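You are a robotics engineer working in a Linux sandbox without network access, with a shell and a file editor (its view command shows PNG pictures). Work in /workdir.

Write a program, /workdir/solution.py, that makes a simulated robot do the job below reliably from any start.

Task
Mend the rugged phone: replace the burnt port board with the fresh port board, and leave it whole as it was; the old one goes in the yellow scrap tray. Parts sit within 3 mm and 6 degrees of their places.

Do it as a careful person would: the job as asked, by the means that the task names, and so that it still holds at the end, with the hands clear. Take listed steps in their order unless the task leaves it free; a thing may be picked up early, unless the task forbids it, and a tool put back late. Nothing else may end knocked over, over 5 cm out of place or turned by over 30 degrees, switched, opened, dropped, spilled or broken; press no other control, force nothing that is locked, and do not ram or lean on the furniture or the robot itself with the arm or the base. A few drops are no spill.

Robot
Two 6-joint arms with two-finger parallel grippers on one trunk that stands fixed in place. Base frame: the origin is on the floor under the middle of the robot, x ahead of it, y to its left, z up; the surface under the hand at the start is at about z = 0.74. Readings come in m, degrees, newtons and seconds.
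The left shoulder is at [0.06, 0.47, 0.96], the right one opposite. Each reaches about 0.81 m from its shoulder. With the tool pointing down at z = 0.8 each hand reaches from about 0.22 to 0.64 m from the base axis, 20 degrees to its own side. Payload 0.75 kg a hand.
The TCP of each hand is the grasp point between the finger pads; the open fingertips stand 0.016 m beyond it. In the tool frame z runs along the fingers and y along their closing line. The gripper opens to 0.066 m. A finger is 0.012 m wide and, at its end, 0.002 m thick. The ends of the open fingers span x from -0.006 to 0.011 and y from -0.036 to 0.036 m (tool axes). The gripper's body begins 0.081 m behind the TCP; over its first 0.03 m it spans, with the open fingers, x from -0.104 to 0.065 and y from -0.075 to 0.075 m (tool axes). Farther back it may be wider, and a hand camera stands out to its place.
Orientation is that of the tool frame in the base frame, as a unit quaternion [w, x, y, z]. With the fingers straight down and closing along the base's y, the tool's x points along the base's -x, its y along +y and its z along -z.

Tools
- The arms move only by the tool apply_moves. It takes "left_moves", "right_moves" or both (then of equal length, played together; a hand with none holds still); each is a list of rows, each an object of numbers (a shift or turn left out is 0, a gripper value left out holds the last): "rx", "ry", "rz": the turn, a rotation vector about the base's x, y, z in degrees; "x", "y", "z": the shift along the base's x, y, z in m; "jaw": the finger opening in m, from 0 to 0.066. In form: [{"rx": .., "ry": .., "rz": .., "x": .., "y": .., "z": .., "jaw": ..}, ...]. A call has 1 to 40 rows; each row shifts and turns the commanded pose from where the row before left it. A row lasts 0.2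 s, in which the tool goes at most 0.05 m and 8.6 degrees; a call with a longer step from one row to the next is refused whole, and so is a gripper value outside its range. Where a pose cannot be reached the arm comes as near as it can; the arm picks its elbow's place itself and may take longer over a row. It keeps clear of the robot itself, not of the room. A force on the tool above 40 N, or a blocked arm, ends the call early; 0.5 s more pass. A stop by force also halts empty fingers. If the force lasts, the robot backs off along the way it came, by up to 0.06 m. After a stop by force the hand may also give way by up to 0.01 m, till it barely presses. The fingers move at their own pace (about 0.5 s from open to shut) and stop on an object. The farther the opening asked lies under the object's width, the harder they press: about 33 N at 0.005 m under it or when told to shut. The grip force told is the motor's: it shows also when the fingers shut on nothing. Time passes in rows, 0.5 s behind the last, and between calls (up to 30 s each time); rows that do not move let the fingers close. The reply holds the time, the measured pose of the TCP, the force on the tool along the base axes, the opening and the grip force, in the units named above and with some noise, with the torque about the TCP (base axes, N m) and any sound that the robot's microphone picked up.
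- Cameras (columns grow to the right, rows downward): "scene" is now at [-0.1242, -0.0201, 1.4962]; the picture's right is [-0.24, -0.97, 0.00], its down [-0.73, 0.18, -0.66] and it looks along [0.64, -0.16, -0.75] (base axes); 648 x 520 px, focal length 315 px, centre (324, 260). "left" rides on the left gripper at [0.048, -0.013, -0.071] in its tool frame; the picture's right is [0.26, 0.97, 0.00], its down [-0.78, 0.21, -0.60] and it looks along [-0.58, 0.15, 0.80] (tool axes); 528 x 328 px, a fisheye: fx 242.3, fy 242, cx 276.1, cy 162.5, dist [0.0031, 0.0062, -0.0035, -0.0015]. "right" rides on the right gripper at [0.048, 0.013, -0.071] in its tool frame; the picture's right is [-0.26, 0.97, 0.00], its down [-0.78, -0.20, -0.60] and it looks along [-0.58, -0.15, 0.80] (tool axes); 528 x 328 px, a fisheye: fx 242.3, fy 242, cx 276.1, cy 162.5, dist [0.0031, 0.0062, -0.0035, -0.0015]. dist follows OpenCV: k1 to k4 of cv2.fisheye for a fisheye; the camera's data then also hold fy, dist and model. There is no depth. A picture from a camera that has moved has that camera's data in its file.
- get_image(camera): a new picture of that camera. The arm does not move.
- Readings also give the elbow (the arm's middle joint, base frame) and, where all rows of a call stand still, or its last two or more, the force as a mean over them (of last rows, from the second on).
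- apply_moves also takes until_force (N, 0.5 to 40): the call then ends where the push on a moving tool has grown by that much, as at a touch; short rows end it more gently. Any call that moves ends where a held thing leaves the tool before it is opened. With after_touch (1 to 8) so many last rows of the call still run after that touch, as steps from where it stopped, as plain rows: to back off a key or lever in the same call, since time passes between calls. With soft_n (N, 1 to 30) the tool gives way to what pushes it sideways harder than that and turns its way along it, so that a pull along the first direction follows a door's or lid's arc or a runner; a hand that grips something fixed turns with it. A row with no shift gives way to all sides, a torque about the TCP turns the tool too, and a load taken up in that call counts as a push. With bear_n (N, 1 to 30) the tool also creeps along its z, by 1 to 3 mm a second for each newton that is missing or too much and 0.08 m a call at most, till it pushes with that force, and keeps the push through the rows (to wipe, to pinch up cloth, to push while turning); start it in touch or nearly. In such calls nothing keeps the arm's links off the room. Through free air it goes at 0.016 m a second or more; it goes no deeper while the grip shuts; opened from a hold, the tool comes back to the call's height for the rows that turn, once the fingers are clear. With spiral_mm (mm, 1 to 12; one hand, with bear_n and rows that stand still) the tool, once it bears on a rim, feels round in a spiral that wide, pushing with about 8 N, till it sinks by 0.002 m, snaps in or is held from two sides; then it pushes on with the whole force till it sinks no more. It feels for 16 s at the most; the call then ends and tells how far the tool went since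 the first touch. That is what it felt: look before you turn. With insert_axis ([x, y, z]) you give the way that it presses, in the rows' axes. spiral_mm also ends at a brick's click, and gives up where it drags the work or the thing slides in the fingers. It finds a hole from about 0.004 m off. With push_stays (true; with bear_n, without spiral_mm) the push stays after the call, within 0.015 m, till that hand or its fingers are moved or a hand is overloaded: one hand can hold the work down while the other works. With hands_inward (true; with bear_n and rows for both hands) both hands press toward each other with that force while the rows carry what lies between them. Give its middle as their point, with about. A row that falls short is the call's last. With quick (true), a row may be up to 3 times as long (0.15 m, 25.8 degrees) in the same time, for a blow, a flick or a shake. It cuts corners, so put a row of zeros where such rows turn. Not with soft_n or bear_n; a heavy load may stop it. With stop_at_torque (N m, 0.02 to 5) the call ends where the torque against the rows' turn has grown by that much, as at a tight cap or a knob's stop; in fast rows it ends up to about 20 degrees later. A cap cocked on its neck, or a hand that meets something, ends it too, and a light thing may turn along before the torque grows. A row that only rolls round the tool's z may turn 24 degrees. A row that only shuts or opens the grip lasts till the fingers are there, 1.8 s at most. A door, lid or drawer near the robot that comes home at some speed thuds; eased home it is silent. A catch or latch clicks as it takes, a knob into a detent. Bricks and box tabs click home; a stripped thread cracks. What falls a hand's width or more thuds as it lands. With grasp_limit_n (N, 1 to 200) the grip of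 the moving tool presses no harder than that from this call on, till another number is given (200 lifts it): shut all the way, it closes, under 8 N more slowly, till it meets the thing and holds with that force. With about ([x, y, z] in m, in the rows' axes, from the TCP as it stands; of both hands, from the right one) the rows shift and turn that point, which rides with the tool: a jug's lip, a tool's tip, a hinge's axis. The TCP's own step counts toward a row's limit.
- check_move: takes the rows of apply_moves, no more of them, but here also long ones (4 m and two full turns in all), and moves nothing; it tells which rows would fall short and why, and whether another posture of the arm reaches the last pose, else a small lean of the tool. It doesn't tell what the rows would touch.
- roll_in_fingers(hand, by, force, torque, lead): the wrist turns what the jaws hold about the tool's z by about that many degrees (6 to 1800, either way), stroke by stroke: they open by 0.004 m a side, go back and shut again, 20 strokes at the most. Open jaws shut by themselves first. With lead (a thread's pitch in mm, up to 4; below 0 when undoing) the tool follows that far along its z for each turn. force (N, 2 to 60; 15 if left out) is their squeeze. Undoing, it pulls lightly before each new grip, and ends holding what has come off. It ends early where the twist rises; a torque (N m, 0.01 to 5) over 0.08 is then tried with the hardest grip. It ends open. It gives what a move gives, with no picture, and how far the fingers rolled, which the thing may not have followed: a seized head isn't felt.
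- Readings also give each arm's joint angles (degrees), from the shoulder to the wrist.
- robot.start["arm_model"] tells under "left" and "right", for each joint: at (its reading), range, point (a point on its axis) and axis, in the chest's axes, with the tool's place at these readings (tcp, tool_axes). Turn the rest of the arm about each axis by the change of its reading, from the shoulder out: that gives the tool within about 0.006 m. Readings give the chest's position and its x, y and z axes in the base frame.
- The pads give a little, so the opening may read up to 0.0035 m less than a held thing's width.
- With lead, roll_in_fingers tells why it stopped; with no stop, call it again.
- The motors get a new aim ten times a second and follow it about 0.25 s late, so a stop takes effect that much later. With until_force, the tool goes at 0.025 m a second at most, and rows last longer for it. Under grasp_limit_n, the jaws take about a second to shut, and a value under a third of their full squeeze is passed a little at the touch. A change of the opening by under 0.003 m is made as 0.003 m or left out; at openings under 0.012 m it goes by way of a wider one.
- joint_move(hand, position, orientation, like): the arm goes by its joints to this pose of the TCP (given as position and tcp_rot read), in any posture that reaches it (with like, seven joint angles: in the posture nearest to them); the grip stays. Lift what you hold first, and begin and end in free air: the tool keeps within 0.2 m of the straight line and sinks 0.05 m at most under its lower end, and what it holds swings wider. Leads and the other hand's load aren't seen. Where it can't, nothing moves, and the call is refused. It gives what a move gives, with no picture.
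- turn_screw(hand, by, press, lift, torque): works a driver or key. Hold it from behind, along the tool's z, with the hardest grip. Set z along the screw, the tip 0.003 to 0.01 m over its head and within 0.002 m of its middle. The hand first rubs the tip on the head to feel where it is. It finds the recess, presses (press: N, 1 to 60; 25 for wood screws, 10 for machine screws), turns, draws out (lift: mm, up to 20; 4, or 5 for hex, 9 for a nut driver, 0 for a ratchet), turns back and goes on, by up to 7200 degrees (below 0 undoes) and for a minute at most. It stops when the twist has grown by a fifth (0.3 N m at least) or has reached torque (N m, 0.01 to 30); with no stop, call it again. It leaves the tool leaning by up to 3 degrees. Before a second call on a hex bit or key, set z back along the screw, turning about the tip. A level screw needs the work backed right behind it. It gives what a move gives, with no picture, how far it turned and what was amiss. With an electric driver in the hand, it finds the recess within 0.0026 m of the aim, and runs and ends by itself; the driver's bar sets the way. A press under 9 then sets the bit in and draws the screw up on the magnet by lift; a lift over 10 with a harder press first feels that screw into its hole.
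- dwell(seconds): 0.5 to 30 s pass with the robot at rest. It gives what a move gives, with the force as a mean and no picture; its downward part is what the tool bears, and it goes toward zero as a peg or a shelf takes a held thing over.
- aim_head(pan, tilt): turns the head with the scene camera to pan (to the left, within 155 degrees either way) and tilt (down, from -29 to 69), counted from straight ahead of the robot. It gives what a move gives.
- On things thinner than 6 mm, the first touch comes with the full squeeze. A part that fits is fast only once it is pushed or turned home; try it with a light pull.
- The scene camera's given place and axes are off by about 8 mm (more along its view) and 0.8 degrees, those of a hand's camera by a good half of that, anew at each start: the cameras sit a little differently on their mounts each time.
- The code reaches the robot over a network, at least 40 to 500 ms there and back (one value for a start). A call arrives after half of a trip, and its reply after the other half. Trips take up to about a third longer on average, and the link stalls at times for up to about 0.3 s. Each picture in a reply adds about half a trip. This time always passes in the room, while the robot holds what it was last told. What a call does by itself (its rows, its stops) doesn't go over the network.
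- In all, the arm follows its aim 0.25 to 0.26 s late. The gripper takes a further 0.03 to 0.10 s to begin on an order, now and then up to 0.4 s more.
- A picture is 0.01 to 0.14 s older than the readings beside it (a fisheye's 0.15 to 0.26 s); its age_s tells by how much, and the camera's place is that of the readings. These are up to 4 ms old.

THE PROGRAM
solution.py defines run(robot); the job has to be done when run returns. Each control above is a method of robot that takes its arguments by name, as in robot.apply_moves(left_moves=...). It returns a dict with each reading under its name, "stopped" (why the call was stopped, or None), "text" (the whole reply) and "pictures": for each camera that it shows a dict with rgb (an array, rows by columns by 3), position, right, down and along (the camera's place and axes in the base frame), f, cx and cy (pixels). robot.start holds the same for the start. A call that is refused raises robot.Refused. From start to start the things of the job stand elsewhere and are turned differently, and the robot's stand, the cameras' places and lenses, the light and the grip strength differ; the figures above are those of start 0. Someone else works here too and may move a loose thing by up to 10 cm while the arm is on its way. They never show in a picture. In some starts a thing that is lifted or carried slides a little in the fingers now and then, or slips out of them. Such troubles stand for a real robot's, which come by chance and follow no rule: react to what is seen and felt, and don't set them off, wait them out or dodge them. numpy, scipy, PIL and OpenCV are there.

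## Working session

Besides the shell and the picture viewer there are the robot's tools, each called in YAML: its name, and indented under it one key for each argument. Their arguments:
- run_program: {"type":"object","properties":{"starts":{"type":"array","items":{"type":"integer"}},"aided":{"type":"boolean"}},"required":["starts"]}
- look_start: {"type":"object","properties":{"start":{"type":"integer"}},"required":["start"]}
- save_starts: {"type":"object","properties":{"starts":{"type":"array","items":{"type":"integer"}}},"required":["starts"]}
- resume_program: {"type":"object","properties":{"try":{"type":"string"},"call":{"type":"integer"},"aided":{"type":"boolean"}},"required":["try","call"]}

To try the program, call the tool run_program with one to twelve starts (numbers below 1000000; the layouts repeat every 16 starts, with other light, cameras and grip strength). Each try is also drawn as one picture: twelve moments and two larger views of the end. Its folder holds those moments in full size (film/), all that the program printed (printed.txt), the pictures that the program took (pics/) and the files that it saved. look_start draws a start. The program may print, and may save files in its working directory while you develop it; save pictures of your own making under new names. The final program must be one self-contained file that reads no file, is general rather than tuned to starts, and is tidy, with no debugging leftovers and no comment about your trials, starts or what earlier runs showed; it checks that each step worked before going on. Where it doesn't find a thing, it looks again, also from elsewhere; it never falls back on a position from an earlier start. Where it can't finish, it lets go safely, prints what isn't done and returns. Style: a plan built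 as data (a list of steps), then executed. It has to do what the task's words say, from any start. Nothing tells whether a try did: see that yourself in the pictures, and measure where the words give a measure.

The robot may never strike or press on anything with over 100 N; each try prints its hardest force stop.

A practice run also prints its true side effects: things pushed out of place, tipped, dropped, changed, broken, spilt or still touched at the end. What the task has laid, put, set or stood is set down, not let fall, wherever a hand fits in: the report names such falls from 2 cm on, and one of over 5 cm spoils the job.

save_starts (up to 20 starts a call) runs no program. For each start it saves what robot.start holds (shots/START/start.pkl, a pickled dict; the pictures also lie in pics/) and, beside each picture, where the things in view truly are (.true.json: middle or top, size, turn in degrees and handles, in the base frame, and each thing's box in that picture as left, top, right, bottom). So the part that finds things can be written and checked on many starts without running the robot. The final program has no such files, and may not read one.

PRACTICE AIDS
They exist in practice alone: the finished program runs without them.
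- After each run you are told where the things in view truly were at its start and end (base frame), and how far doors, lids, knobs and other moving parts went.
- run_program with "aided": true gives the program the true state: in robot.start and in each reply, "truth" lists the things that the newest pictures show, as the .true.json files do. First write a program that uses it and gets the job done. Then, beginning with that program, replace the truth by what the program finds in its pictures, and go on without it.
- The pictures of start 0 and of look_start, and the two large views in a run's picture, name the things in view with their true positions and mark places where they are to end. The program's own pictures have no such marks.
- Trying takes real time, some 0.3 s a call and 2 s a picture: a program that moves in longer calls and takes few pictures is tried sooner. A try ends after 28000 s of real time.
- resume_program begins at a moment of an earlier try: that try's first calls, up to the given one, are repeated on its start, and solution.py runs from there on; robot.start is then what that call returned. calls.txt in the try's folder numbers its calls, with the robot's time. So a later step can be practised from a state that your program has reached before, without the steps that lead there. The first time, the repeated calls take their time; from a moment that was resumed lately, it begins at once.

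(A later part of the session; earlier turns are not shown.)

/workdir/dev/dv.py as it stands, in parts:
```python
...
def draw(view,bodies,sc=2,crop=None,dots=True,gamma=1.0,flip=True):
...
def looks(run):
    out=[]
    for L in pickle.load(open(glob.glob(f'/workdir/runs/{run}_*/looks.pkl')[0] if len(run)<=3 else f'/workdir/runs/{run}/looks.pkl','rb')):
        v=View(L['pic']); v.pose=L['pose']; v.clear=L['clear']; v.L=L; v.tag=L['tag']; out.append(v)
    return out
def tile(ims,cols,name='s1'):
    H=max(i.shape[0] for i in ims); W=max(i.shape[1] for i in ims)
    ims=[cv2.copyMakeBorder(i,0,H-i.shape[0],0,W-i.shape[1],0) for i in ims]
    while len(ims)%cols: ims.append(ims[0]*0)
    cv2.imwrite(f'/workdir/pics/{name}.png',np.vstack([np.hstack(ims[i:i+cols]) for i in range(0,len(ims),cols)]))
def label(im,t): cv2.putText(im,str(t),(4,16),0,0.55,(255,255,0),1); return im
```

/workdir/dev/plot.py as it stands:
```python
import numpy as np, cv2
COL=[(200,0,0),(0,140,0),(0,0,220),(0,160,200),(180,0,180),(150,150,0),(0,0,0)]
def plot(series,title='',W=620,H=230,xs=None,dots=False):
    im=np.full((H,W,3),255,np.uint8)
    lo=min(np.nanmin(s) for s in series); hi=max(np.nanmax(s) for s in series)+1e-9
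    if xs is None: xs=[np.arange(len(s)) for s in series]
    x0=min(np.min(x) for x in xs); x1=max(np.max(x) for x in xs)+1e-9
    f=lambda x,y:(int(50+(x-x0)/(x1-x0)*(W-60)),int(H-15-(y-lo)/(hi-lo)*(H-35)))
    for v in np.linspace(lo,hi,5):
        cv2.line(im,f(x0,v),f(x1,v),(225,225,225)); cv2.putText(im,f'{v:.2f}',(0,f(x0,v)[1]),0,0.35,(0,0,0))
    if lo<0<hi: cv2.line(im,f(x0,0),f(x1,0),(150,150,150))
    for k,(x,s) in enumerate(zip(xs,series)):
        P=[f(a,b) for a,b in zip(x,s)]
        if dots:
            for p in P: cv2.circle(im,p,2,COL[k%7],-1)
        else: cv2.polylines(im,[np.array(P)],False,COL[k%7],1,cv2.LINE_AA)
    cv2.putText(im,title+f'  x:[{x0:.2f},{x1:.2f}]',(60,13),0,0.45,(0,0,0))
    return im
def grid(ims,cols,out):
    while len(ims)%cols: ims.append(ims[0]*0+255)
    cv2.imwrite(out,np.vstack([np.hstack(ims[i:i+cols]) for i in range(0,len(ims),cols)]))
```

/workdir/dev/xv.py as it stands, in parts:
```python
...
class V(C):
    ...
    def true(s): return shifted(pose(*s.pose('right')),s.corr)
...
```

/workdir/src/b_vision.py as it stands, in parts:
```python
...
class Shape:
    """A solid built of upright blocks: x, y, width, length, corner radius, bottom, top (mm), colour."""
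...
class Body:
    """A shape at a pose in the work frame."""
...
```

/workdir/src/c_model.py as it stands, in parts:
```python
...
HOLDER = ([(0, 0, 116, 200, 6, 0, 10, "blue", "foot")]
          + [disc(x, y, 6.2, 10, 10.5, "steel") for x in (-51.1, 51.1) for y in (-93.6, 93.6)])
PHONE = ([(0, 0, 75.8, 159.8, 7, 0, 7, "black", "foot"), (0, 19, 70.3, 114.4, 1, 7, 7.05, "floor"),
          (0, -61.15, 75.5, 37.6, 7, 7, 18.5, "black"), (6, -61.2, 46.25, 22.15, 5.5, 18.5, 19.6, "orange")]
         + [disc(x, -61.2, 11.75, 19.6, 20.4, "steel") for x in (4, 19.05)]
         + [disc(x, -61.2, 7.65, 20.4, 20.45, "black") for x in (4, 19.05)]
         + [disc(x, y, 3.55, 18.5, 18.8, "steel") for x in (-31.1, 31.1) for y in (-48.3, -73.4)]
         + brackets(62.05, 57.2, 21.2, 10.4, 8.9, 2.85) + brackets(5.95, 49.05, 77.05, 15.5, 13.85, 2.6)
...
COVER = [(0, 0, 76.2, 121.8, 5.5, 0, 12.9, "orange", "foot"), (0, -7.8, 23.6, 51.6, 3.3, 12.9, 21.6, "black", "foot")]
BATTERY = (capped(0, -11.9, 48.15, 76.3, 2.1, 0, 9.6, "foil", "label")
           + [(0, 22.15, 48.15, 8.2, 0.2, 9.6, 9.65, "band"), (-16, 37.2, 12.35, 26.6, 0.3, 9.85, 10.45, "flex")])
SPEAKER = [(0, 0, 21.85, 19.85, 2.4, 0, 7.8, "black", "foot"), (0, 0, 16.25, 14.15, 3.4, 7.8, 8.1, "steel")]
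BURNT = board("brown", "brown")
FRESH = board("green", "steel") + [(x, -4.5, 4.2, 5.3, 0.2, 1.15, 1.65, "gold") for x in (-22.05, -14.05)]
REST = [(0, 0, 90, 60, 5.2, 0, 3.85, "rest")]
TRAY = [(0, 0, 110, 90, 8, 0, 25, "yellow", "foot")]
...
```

View /workdir/pics/s1.png

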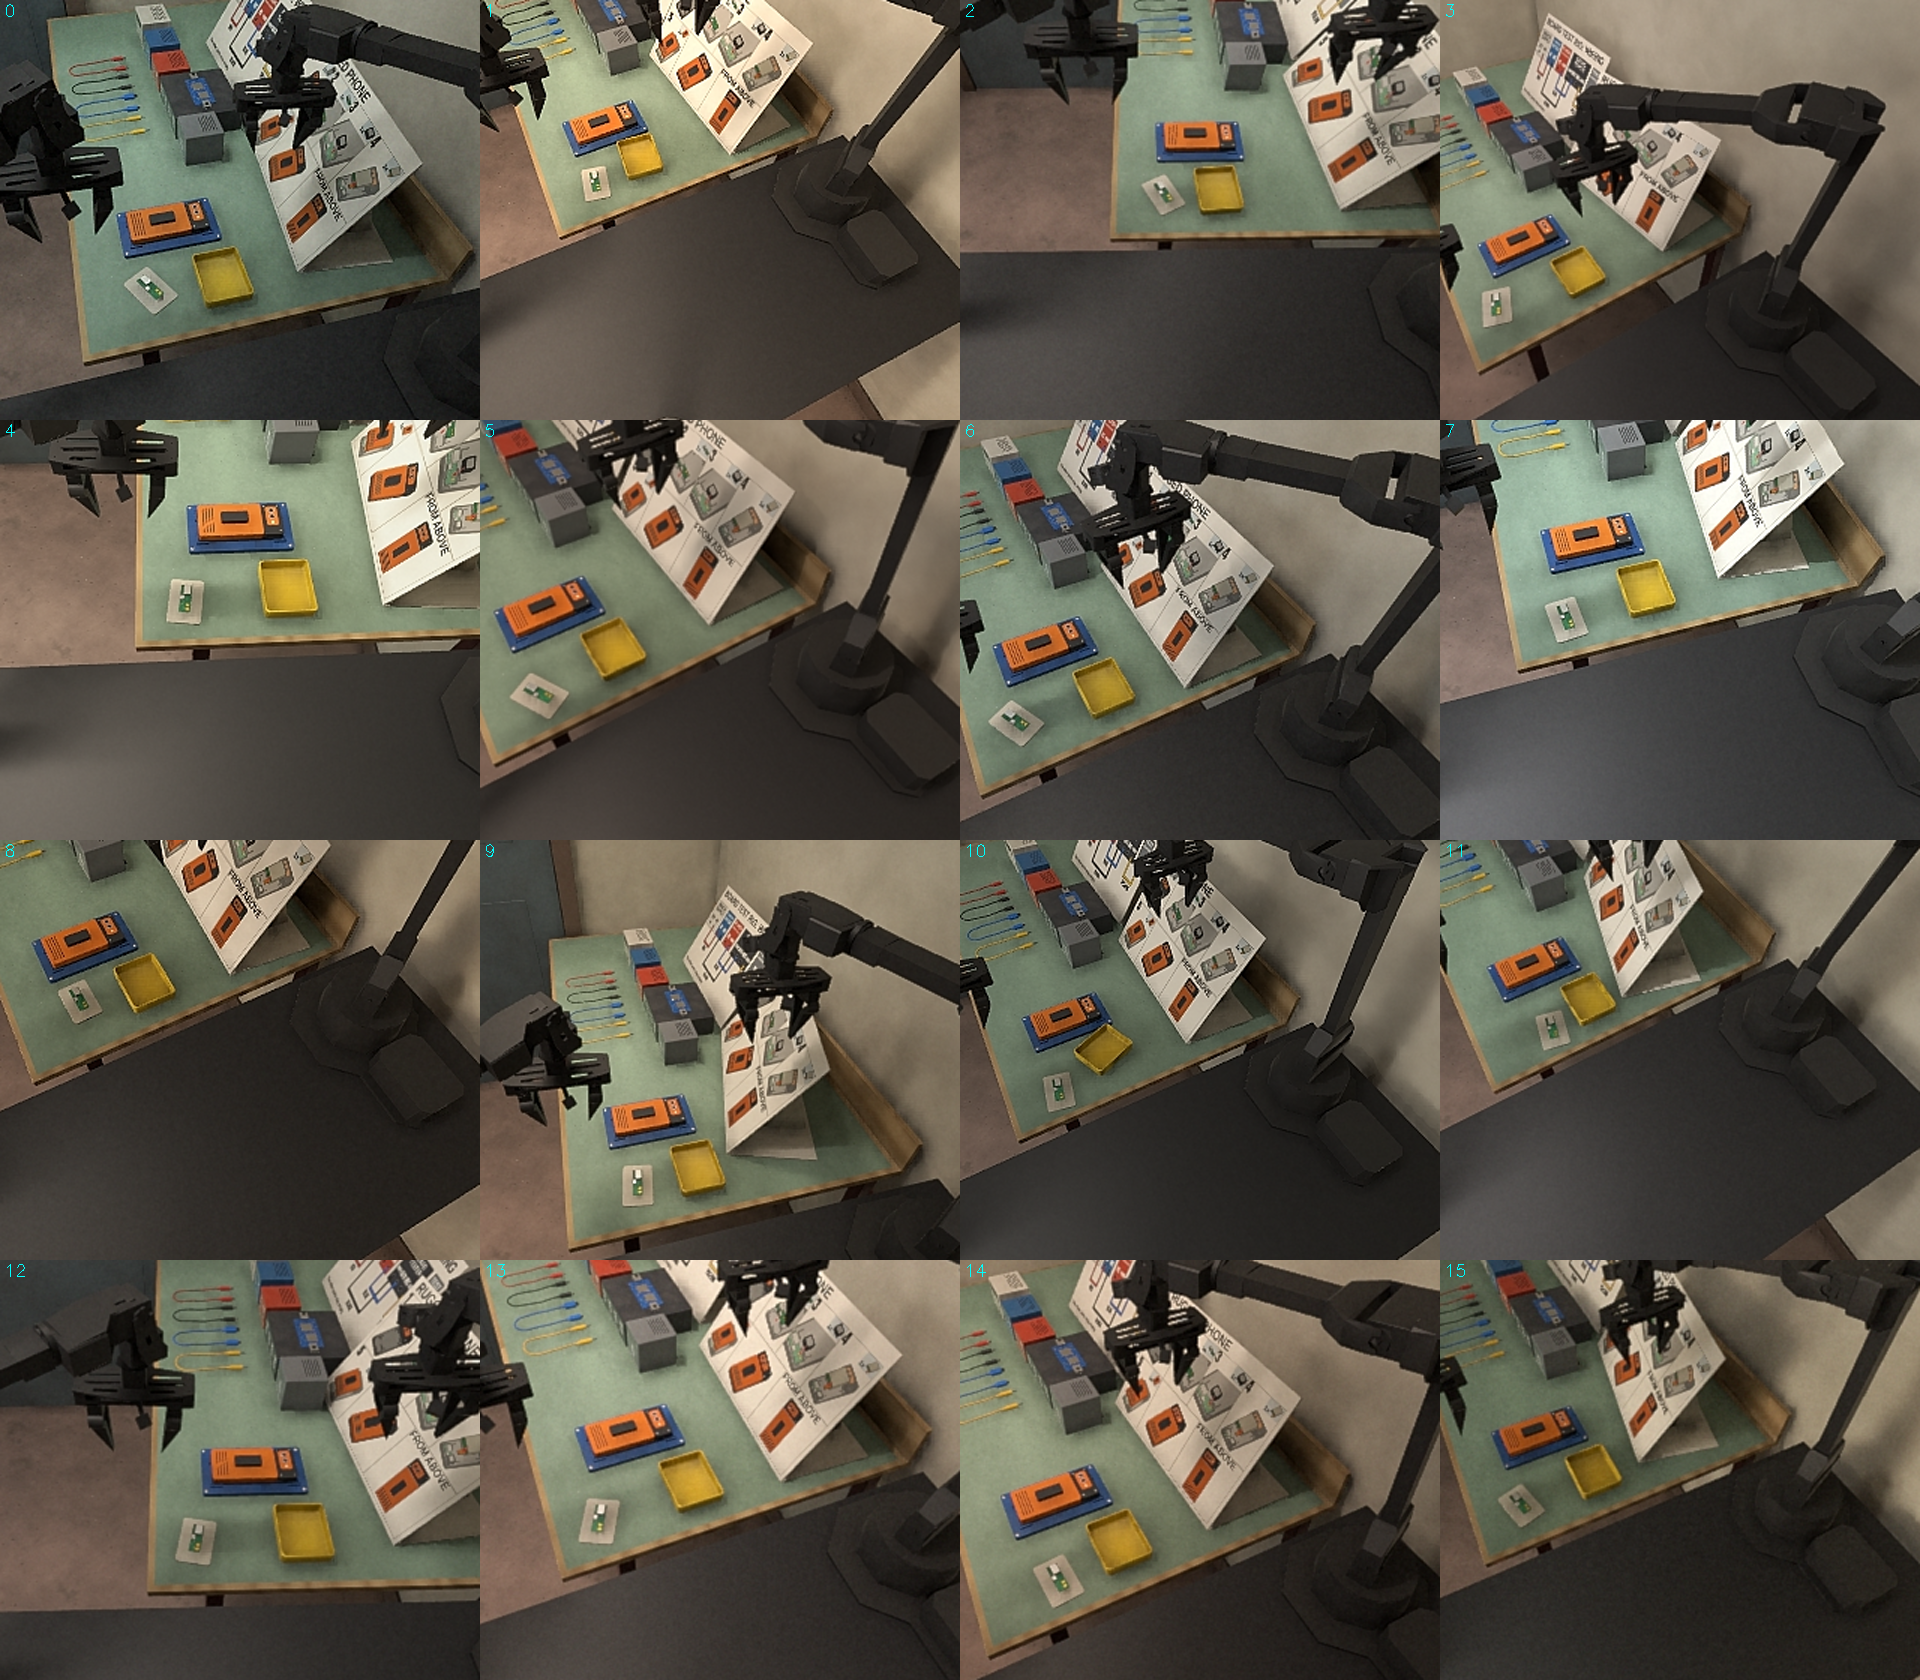

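```bash
cd /workdir; tail -32 dev/e9.py | cut -c1-260; ls runs; cut -c1-200 runs/009*/printed.txt | head -60
```

```text
def run(robot):
    def tr(r): return [(t['name'][:3],[round(1000*c) for c in t['centre']],t['yaw'],t['tilt']) for t in r['truth'] if t['name'] in('rugged phone','orange back cover')]
    def step(tag,rows,**kw):
        r=robot.apply_moves(right_moves=rows+[{'x':0.0}]*2,**kw)
        print(tag,np.array(r['right_position'])*1e3,r['right_force'],r['right_ft_torque'],r['right_grip_width'],(r['stopped'] or '')[:20],tr(r),[l for l in r['text'].split('\n') if l.startswith('heard')])
        return 'pop' in r['text']
    step('0',[])
    for i in range(2):
        if step('twist',[{'rz':0.75}]*2): break
    for i in range(14):
        if step('up',[{'z':0.0015}]*2): break
002_start1
003_start0
004_start0
005_start0
006_start0
006_start1
007_start0
008_start0
009_start0
010_start0
011_start0
012_start0
013_start0
014_start0
015_start1
016_start1
017_start1
018_start1
019_start1
019_start2
020_start1
021_start1
021_start2
021_start3
022_start0
023_start0
024_start0
025_start0
026_start0
027_start0
['stopped', 'text', 'time', 'left_position', 'left_tcp_rot', 'left_force', 'left_ft_torque', 'left_grip_width', 'left_grip_force', 'left_joint angles', 'left_elbow', 'right_position', 'right_tcp_rot',
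+y [0.5038, -0.1236, 0.7866] [-14.5, -14.4, 11.6] [0.19, -0.28, 0.3] 0.0229 None [('orange', [0.5, -0.115, 0.768], 180.0, 0), ('rugged', [0.5, -0.135, 0.76], 180.0, 0)] []
+y [0.5047, -0.1232, 0.7864] [-24.1, -24.1, 17.2] [0.27, -0.37, 0.51] 0.0229 None [('orange', [0.501, -0.115, 0.768], 180.0, 0), ('rugged', [0.5, -0.135, 0.76], 180.0, 0)] []
+y [0.5043, -0.1233, 0.7868] [4.0, 5.2, 4.3] [-0.22, -0.18, 0.01] 0.023 stopped in row 2 (right hand): the force on the tool passed its limit at 40 N (the readings are from after the stop); the comman
+y [0.505, -0.1226, 0.7881] [-14.3, -14.6, 3.9] [0.25, -0.18, 0.29] 0.023 None [('orange', [0.501, -0.115, 0.77], 180.0, 1), ('rugged', [0.501, -0.135, 0.761], 180.0, 1)] ['stops so far: 1, the hardes
back [0.5012, -0.1254, 0.7884] [21.2, 22.5, -5.8] [-0.02, -0.22, -0.16] 0.0229 None [('orange', [0.499, -0.116, 0.77], -180.0, 1), ('rugged', [0.499, -0.136, 0.761], -180.0, 1)] ['stops so far: 1, the
twist [0.5007, -0.1264, 0.7889] [10.6, 15.8, -5.7] [0.29, -0.59, -0.63] 0.0233 None [('orange', [0.499, -0.117, 0.771], -180.0, 2), ('rugged', [0.499, -0.136, 0.761], -180.0, 1)] ['heard: pop', 'stops
twist [0.5005, -0.1272, 0.7891] [14.2, 19.1, -4.5] [0.2, -0.22, -0.64] 0.0242 None [('orange', [0.499, -0.117, 0.771], -180.0, 2), ('rugged', [0.499, -0.136, 0.761], -180.0, 2)] ['stops so far: 1, the
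twist [0.4998, -0.1283, 0.7893] [15.8, 20.3, -4.6] [0.14, -0.04, -0.78] 0.0252 None [('orange', [0.499, -0.117, 0.771], -180.0, 2), ('rugged', [0.499, -0.136, 0.762], -180.0, 2)] ['stops so far: 1, th
twist [0.4996, -0.129, 0.7892] [15.4, 18.7, -3.8] [0.2, -0.07, -0.87] 0.0264 None [('orange', [0.499, -0.117, 0.771], -180.0, 2), ('rugged', [0.499, -0.136, 0.762], -180.0, 2)] ['stops so far: 1, the 
up [0.4938, -0.1274, 0.7968] [2.0, 10.4, -1.2] [0.39, -0.27, -0.24] 0.0253 None [('orange', [0.491, -0.115, 0.779], -175.0, 5), ('rugged', [0.5, -0.136, 0.761], -180.0, 1)] ['stops so far: 1, the hard
up [0.4913, -0.1279, 0.8011] [2.4, 10.9, -5.2] [0.54, -0.27, -0.4] 0.0245 None [('orange', [0.487, -0.115, 0.784], -172.0, 9), ('rugged', [0.5, -0.136, 0.761], -180.0, 1)] ['stops so far: 1, the harde
up [0.4911, -0.1306, 0.8085] [1.5, 9.6, -3.8] [0.51, -0.13, -0.47] 0.0243 None [('orange', [0.487, -0.118, 0.792], -171.0, 14), ('rugged', [0.5, -0.135, 0.761], -180.0, 1)] ['stops so far: 1, the hard
up [0.5036, -0.1533, 0.8182] [6.0, 4.2, -2.9] [0.06, -0.01, -0.06] 0.0229 None [('orange', [0.498, -0.141, 0.801], -167.0, 17), ('rugged', [0.5, -0.135, 0.759], -180.0, 0)] ['stops so far: 1, the hard
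up [0.5016, -0.1551, 0.8254] [1.8, 1.1, -3.5] [0.03, -0.05, -0.09] 0.0229 None [('orange', [0.496, -0.143, 0.809], -167.0, 16), ('rugged', [0.5, -0.135, 0.759], -180.0, 0)] ['stops so far: 1, the hard
up [0.5022, -0.1542, 0.8344] [-0.1, 0.2, -3.9] [0.06, -0.03, -0.02] 0.0229 None [('orange', [0.497, -0.142, 0.818], -167.0, 16), ('rugged', [0.5, -0.135, 0.759], -180.0, 0)] ['stops so far: 1, the har
```

```bash
cd /workdir; python3 - <<'E'
import pickle,json
for s in range(16):
    d=pickle.load(open(f'shots/{s}/start.pkl','rb'))
    T={t['name']:t for t in json.load(open(f'shots/{s}/pics/000_scene.true.json'))['things'] if 'centre' in t}
    L=T['leaflet']
    print(s,'R',d['right_position'],'L',d['left_position'],'head',d['head pan, tilt'],'leaflet',L['centre'],L['size'],L['yaw'],'w',d['right_grip_width'])
print(d.keys())
E
```

```text
0 R [0.4295, -0.3073, 0.996] L [0.2876, 0.0339, 1.0367] head [-13.7, 48.6] leaflet [0.529, -0.468, 0.873] [0.42, 0.193, 0.265] 174.0 w 0.066
1 R [0.3518, -0.2726, 1.0824] L [0.3513, 0.0355, 1.0134] head [-24.2, 61.7] leaflet [0.505, -0.464, 0.873] [0.42, 0.193, 0.265] -175.0 w 0.066
2 R [0.4171, -0.3668, 1.0101] L [0.3454, 0.0761, 1.036] head [-0.9, 57.8] leaflet [0.527, -0.493, 0.873] [0.42, 0.193, 0.265] -174.0 w 0.066
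3 R [0.3454, -0.2891, 1.002] L [0.3513, 0.0251, 0.9561] head [-32.0, 44.7] leaflet [0.571, -0.526, 0.873] [0.42, 0.193, 0.265] -172.0 w 0.0661
4 R [0.4615, -0.3517, 1.0023] L [0.3453, 0.0696, 0.9821] head [-2.1, 60.5] leaflet [0.515, -0.484, 0.873] [0.42, 0.193, 0.265] 176.0 w 0.066
5 R [0.4032, -0.3032, 1.04] L [0.2833, 0.0605, 1.0599] head [-30.4, 53.4] leaflet [0.522, -0.489, 0.873] [0.42, 0.193, 0.265] -179.0 w 0.066
6 R [0.3204, -0.2687, 1.0543] L [0.3495, 0.0447, 0.957] head [-26.9, 47.6] leaflet [0.492, -0.446, 0.873] [0.42, 0.193, 0.265] -180.0 w 0.066
7 R [0.4152, -0.3495, 1.0539] L [0.3449, 0.0764, 1.0046] head [-16.6, 58.6] leaflet [0.536, -0.478, 0.873] [0.42, 0.193, 0.265] 173.0 w 0.066
8 R [0.376, -0.2955, 1.0136] L [0.3467, 0.068, 1.019] head [-27.0, 63.4] leaflet [0.497, -0.483, 0.873] [0.42, 0.193, 0.265] 176.0 w 0.0661
9 R [0.3704, -0.3172, 1.0749] L [0.3509, 0.0296, 0.9863] head [-13.4, 41.5] leaflet [0.543, -0.436, 0.873] [0.42, 0.193, 0.265] 162.0 w 0.0659
10 R [0.4456, -0.3877, 1.0322] L [0.3487, 0.0546, 1.0018] head [-26.2, 55.0] leaflet [0.511, -0.468, 0.873] [0.42, 0.193, 0.265] 178.0 w 0.0661
11 R [0.3637, -0.3167, 1.0461] L [0.3475, 0.0592, 1.0096] head [-29.3, 61.7] leaflet [0.501, -0.423, 0.873] [0.42, 0.193, 0.265] 165.0 w 0.0661
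12 R [0.3455, -0.3104, 1.0119] L [0.3479, 0.0597, 0.9931] head [-0.9, 50.9] leaflet [0.544, -0.433, 0.873] [0.42, 0.193, 0.265] -174.0 w 0.066
13 R [0.3873, -0.3767, 1.0481] L [0.349, 0.0483, 0.9886] head [-20.9, 52.5] leaflet [0.501, -0.518, 0.873] [0.42, 0.193, 0.265] 178.0 w 0.0661
14 R [0.4178, -0.3165, 1.0326] L [0.345, 0.0765, 1.0255] head [-25.8, 47.2] leaflet [0.517, -0.459, 0.873] [0.42, 0.193, 0.265] -179.0 w 0.066
15 R [0.4045, -0.3418, 0.9861] L [0.3505, 0.0394, 1.004] head [-25.9, 54.6] leaflet [0.52, -0.443, 0.873] [0.42, 0.193, 0.265] 168.0 w 0.0659
dict_keys(['stopped', 'text', 'time', 'left_position', 'left_tcp_rot', 'left_force', 'left_ft_torque', 'left_grip_width', 'left_grip_force', 'left_joint angles', 'left_elbow', 'right_position', 'right_tcp_rot', 'right_force', 'right_ft_torque', 'right_grip_width', 'right_grip_force', 'right_joint angles', 'right_elbow', 'chest position', 'chest axes', 'head pan, tilt', 'pictures', 'arm_model'])
```

```bash
cd /workdir; grep -l "pop" runs/*/printed.txt; tail -32 runs/009*/printed.txt | sed -E "s/'stops so far.*//" | cut -c1-250 | tail -22; tail -22 runs/009*/solution.py | cut -c1-200
```

```text
runs/009_start0/printed.txt
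runs/011_start0/printed.txt
runs/012_start0/printed.txt
['stopped', 'text', 'time', 'left_position', 'left_tcp_rot', 'left_force', 'left_ft_torque', 'left_grip_width', 'left_grip_force', 'left_joint angles', 'left_elbow', 'right_position', 'right_tcp_rot', 'right_force', 'right_ft_torque', 'right_grip_wid
+y [0.5038, -0.1236, 0.7866] [-14.5, -14.4, 11.6] [0.19, -0.28, 0.3] 0.0229 None [('orange', [0.5, -0.115, 0.768], 180.0, 0), ('rugged', [0.5, -0.135, 0.76], 180.0, 0)] []
+y [0.5047, -0.1232, 0.7864] [-24.1, -24.1, 17.2] [0.27, -0.37, 0.51] 0.0229 None [('orange', [0.501, -0.115, 0.768], 180.0, 0), ('rugged', [0.5, -0.135, 0.76], 180.0, 0)] []
+y [0.5043, -0.1233, 0.7868] [4.0, 5.2, 4.3] [-0.22, -0.18, 0.01] 0.023 stopped in row 2 (right hand): the force on the tool passed its limit at 40 N (the readings are from after the stop); the commanded pose is now the measured one [('orange', [0.50
+y [0.505, -0.1226, 0.7881] [-14.3, -14.6, 3.9] [0.25, -0.18, 0.29] 0.023 None [('orange', [0.501, -0.115, 0.77], 180.0, 1), ('rugged', [0.501, -0.135, 0.761], 180.0, 1)] [
back [0.5012, -0.1254, 0.7884] [21.2, 22.5, -5.8] [-0.02, -0.22, -0.16] 0.0229 None [('orange', [0.499, -0.116, 0.77], -180.0, 1), ('rugged', [0.499, -0.136, 0.761], -180.0, 1)] [
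twist [0.5007, -0.1264, 0.7889] [10.6, 15.8, -5.7] [0.29, -0.59, -0.63] 0.0233 None [('orange', [0.499, -0.117, 0.771], -180.0, 2), ('rugged', [0.499, -0.136, 0.761], -180.0, 1)] ['heard: pop', 
twist [0.5005, -0.1272, 0.7891] [14.2, 19.1, -4.5] [0.2, -0.22, -0.64] 0.0242 None [('orange', [0.499, -0.117, 0.771], -180.0, 2), ('rugged', [0.499, -0.136, 0.761], -180.0, 2)] [
twist [0.4998, -0.1283, 0.7893] [15.8, 20.3, -4.6] [0.14, -0.04, -0.78] 0.0252 None [('orange', [0.499, -0.117, 0.771], -180.0, 2), ('rugged', [0.499, -0.136, 0.762], -180.0, 2)] [
twist [0.4996, -0.129, 0.7892] [15.4, 18.7, -3.8] [0.2, -0.07, -0.87] 0.0264 None [('orange', [0.499, -0.117, 0.771], -180.0, 2), ('rugged', [0.499, -0.136, 0.762], -180.0, 2)] [
up [0.4938, -0.1274, 0.7968] [2.0, 10.4, -1.2] [0.39, -0.27, -0.24] 0.0253 None [('orange', [0.491, -0.115, 0.779], -175.0, 5), ('rugged', [0.5, -0.136, 0.761], -180.0, 1)] [
up [0.4913, -0.1279, 0.8011] [2.4, 10.9, -5.2] [0.54, -0.27, -0.4] 0.0245 None [('orange', [0.487, -0.115, 0.784], -172.0, 9), ('rugged', [0.5, -0.136, 0.761], -180.0, 1)] [
up [0.4911, -0.1306, 0.8085] [1.5, 9.6, -3.8] [0.51, -0.13, -0.47] 0.0243 None [('orange', [0.487, -0.118, 0.792], -171.0, 14), ('rugged', [0.5, -0.135, 0.761], -180.0, 1)] [
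up [0.5036, -0.1533, 0.8182] [6.0, 4.2, -2.9] [0.06, -0.01, -0.06] 0.0229 None [('orange', [0.498, -0.141, 0.801], -167.0, 17), ('rugged', [0.5, -0.135, 0.759], -180.0, 0)] [
up [0.5016, -0.1551, 0.8254] [1.8, 1.1, -3.5] [0.03, -0.05, -0.09] 0.0229 None [('orange', [0.496, -0.143, 0.809], -167.0, 16), ('rugged', [0.5, -0.135, 0.759], -180.0, 0)] [
up [0.5022, -0.1542, 0.8344] [-0.1, 0.2, -3.9] [0.06, -0.03, -0.02] 0.0229 None [('orange', [0.497, -0.142, 0.818], -167.0, 16), ('rugged', [0.5, -0.135, 0.759], -180.0, 0)] [
        print(tag,'true',(T[:3,3]*1e3).round(1),'corr',(s.corr/spread(1,1)).round(1),[(round(float(a),2),n) for a,n in q.values()])
        return v
    def to(s,p,R,**kw):
        T=shifted(pose(p,R),-s.corr); return s.move(T[:3,3],T[:3,:3],**kw)
    def jaw(s,w,**kw):
        s.note(s.r.apply_moves(right_moves=[{'jaw':w},{'x':0.0},{'x':0.0}],**kw),'jaw')
def run(robot):
    print(list(robot.start))
    if 'arm_model' not in robot.start: robot.start['arm_model']=pickle.load(open('/workdir/shots/0/start.pkl','rb'))['arm_model']
    x=V(robot)
    def tr(r): return [(t['name'][:6],t['centre'],t['yaw'],t['tilt']) for t in r['truth'] if t['name'] in('rugged phone','orange back cover')]
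    def step(tag,rows,**kw):
        r=robot.apply_moves(right_moves=rows+[{'x':0.0}]*2,**kw); x.last=r
        print(tag,r['right_position'],r['right_force'],r['right_ft_torque'],r['right_grip_width'],r['stopped'],tr(r),[l for l in r['text'].split('\n') if not l.startswith(('left','right','time','chest
    for i in range(4): step('+y',[{'y':0.005}]*2)
    x.pic('right')
    step('back',[{'y':-0.01}]*4)
    for i in range(4): step('twist',[{'rz':2}]*2)
    x.pic('right')
    for i in range(6): step('up',[{'z':0.005}]*2)
    x.pic('right')
    x.save()
```

```bash
cd /workdir; for r in 011 012; do echo == $r; cut -c1-230 runs/$r*/printed.txt | head -30; tail -6 runs/$r*/solution.py | cut -c1-200; done
```

```text
== 011
0 [ 503.2 -124.   786.1] [0.0, -1.3, 10.1] [-0.18, 0.01, 0.02] 0.0229  [('ora', [500, -115, 768], -180.0, 0), ('rug', [500, -135, 759], -180.0, 0)] []
twist [ 503.2 -124.1  786.1] [1.9, 2.7, 10.7] [-0.21, 0.08, -0.46] 0.0228  [('ora', [500, -115, 768], -180.0, 0), ('rug', [500, -135, 759], -180.0, 0)] []
twist [ 503.1 -124.1  786.1] [-8.7, -6.7, 7.4] [0.1, -0.27, -0.76] 0.0229  [('ora', [500, -115, 768], -180.0, 0), ('rug', [500, -135, 759], -180.0, 0)] []
twist [ 503.  -124.5  786.1] [0.6, 1.2, 10.1] [-0.22, -0.05, -1.05] 0.0231  [('ora', [500, -115, 768], -180.0, 0), ('rug', [500, -135, 759], -180.0, 0)] []
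twist [ 502.8 -124.8  786.2] [1.7, 1.6, 10.1] [-0.28, 0.03, -1.08] 0.0235  [('ora', [500, -115, 768], -180.0, 0), ('rug', [500, -135, 759], -180.0, 0)] []
twist [ 502.5 -125.2  786.2] [-6.4, -3.6, 8.3] [0.06, -0.09, -1.13] 0.0239  [('ora', [500, -116, 768], -180.0, 0), ('rug', [500, -135, 759], -180.0, 0)] []
twist [ 502.6 -125.5  786. ] [-0.6, 1.0, 11.3] [-0.23, 0.06, -1.24] 0.0244  [('ora', [500, -116, 768], -180.0, 0), ('rug', [500, -135, 759], -180.0, 0)] []
twist [ 502.5 -125.8  786.1] [-6.9, -3.0, 9.9] [0.1, -0.17, -1.29] 0.0249  [('ora', [500, -116, 768], -180.0, 0), ('rug', [500, -135, 759], -180.0, 0)] []
up [ 502.4 -125.9  786.1] [-2.7, -1.7, 4.1] [0.09, -0.18, -1.19] 0.025  [('ora', [500, -116, 768], -180.0, 0), ('rug', [500, -135, 759], -180.0, 0)] []
up [ 502.3 -126.   786.3] [-3.9, -1.9, -3.8] [0.22, -0.2, -1.02] 0.0251  [('ora', [500, -116, 768], -180.0, 0), ('rug', [500, -135, 760], -180.0, 0)] []
up [ 502.1 -127.   788.1] [-0.6, 0.8, -5.3] [0.04, -0.2, -0.86] 0.0251  [('ora', [500, -116, 770], -179.0, 0), ('rug', [500, -135, 760], -180.0, 0)] ['heard: pop']
        return 'pop' in r['text']
    step('0',[])
    for i in range(7):
        if step('twist',[{'rz':1}]*2): break
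    for i in range(8):
        if step('up',[{'z':0.003}]*2): break
== 012
0 [ 503.2 -124.   786.1] [0.0, -1.3, 10.1] [-0.18, 0.01, 0.02] 0.0229  [('ora', [500, -115, 768], -180.0, 0), ('rug', [500, -135, 759], -180.0, 0)] []
twist [ 503.2 -124.   786.1] [1.9, 2.6, 10.7] [-0.2, 0.1, -0.38] 0.0228  [('ora', [500, -115, 768], -180.0, 0), ('rug', [500, -135, 759], -180.0, 0)] []
twist [ 503.2 -124.   786.1] [-3.3, -2.9, 8.2] [-0.18, -0.17, -0.63] 0.0228  [('ora', [500, -115, 768], -180.0, 0), ('rug', [500, -135, 759], -180.0, 0)] []
up [ 503.1 -124.1  786.1] [1.7, 1.6, 6.7] [-0.19, -0.16, -0.65] 0.0228  [('ora', [500, -115, 768], -180.0, 0), ('rug', [500, -135, 759], -180.0, 0)] []
up [ 502.9 -124.2  786.1] [4.9, 5.3, 5.4] [-0.19, -0.14, -0.57] 0.0229  [('ora', [500, -115, 768], -180.0, 0), ('rug', [500, -135, 759], -180.0, 0)] []
up [ 502.7 -124.3  786.2] [2.7, 2.9, 0.6] [0.03, -0.32, -0.44] 0.0229  [('ora', [500, -116, 768], -180.0, 0), ('rug', [500, -135, 760], -180.0, 0)] []
up [ 502.7 -124.3  786.3] [5.0, 4.0, -0.4] [0.02, -0.24, -0.45] 0.0229  [('ora', [500, -116, 768], -180.0, 0), ('rug', [500, -135, 760], -180.0, 0)] []
up [ 502.6 -124.4  786.3] [5.4, 4.5, -4.4] [0.07, -0.27, -0.41] 0.0229  [('ora', [500, -116, 768], -180.0, 0), ('rug', [500, -135, 760], -180.0, 0)] []
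up [ 502.6 -124.7  786.4] [5.9, 5.5, -7.6] [0.19, -0.37, -0.41] 0.0229  [('ora', [500, -116, 769], -180.0, 0), ('rug', [500, -135, 760], -180.0, 0)] []
up [ 502.5 -124.8  786.5] [7.6, 6.8, -8.8] [0.25, -0.49, -0.36] 0.0229  [('ora', [500, -116, 769], -180.0, 0), ('rug', [500, -135, 760], -180.0, 0)] []
up [ 498.1 -124.8  791.1] [2.2, 3.5, -3.6] [0.11, -0.11, -0.1] 0.0229  [('ora', [495, -116, 773], -179.0, 1), ('rug', [500, -135, 759], -180.0, 0)] ['heard: pop']
        return 'pop' in r['text']
    step('0',[])
    for i in range(2):
        if step('twist',[{'rz':0.75}]*2): break
    for i in range(14):
        if step('up',[{'z':0.0015}]*2): break
```

```bash
cd /workdir; cat > /tmp/v.py <<'E'
exec(open('/workdir/dev/dv.py').read())
V=looks('024')
S={n:Shape(b) for n,b in dict(holder=HOLDER,phone=PHONE,burnt=BURNT,speaker=SPEAKER,battery=BATTERY,cover=COVER,fresh=FRESH,rest=REST,tray=TRAY).items()}
for i,v in enumerate(V): print(i,v.tag,v.L['held'],end='; ')
ims=[]
W=[v for v in V if v.tag in('over spot','off')][-2:]+looks('025')[:1]+[v for v in looks('025') if v.tag=='high'][:1]
for v in W:
    B=[Body(S[n],T) for n,T in v.L['things'].items()]
    ims.append(label(draw(v,B,sc=1.8),v.tag))
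tile(ims,2)
E
python3 /tmp/v.py
```

```text
0 above burnt []; 1 hover []; 2 down []; 3 settled []; 4 shut []; 5 held ['burnt']; 6 lifted ['burnt']; 7 high ['burnt']; 8 over spot ['burnt']; 9 low ['burnt']; 10 set ['burnt']; 11 open []; 12 off []; 13 empty []; 14 empty []; 15 empty []; 16 empty []; 17 empty []; 18 empty []; 19 empty []; 20 empty []; 21 empty []; 22 empty []; 23 fresh []; 24 fresh []; 25 fresh []; 26 fresh []; 27 end []; 
```

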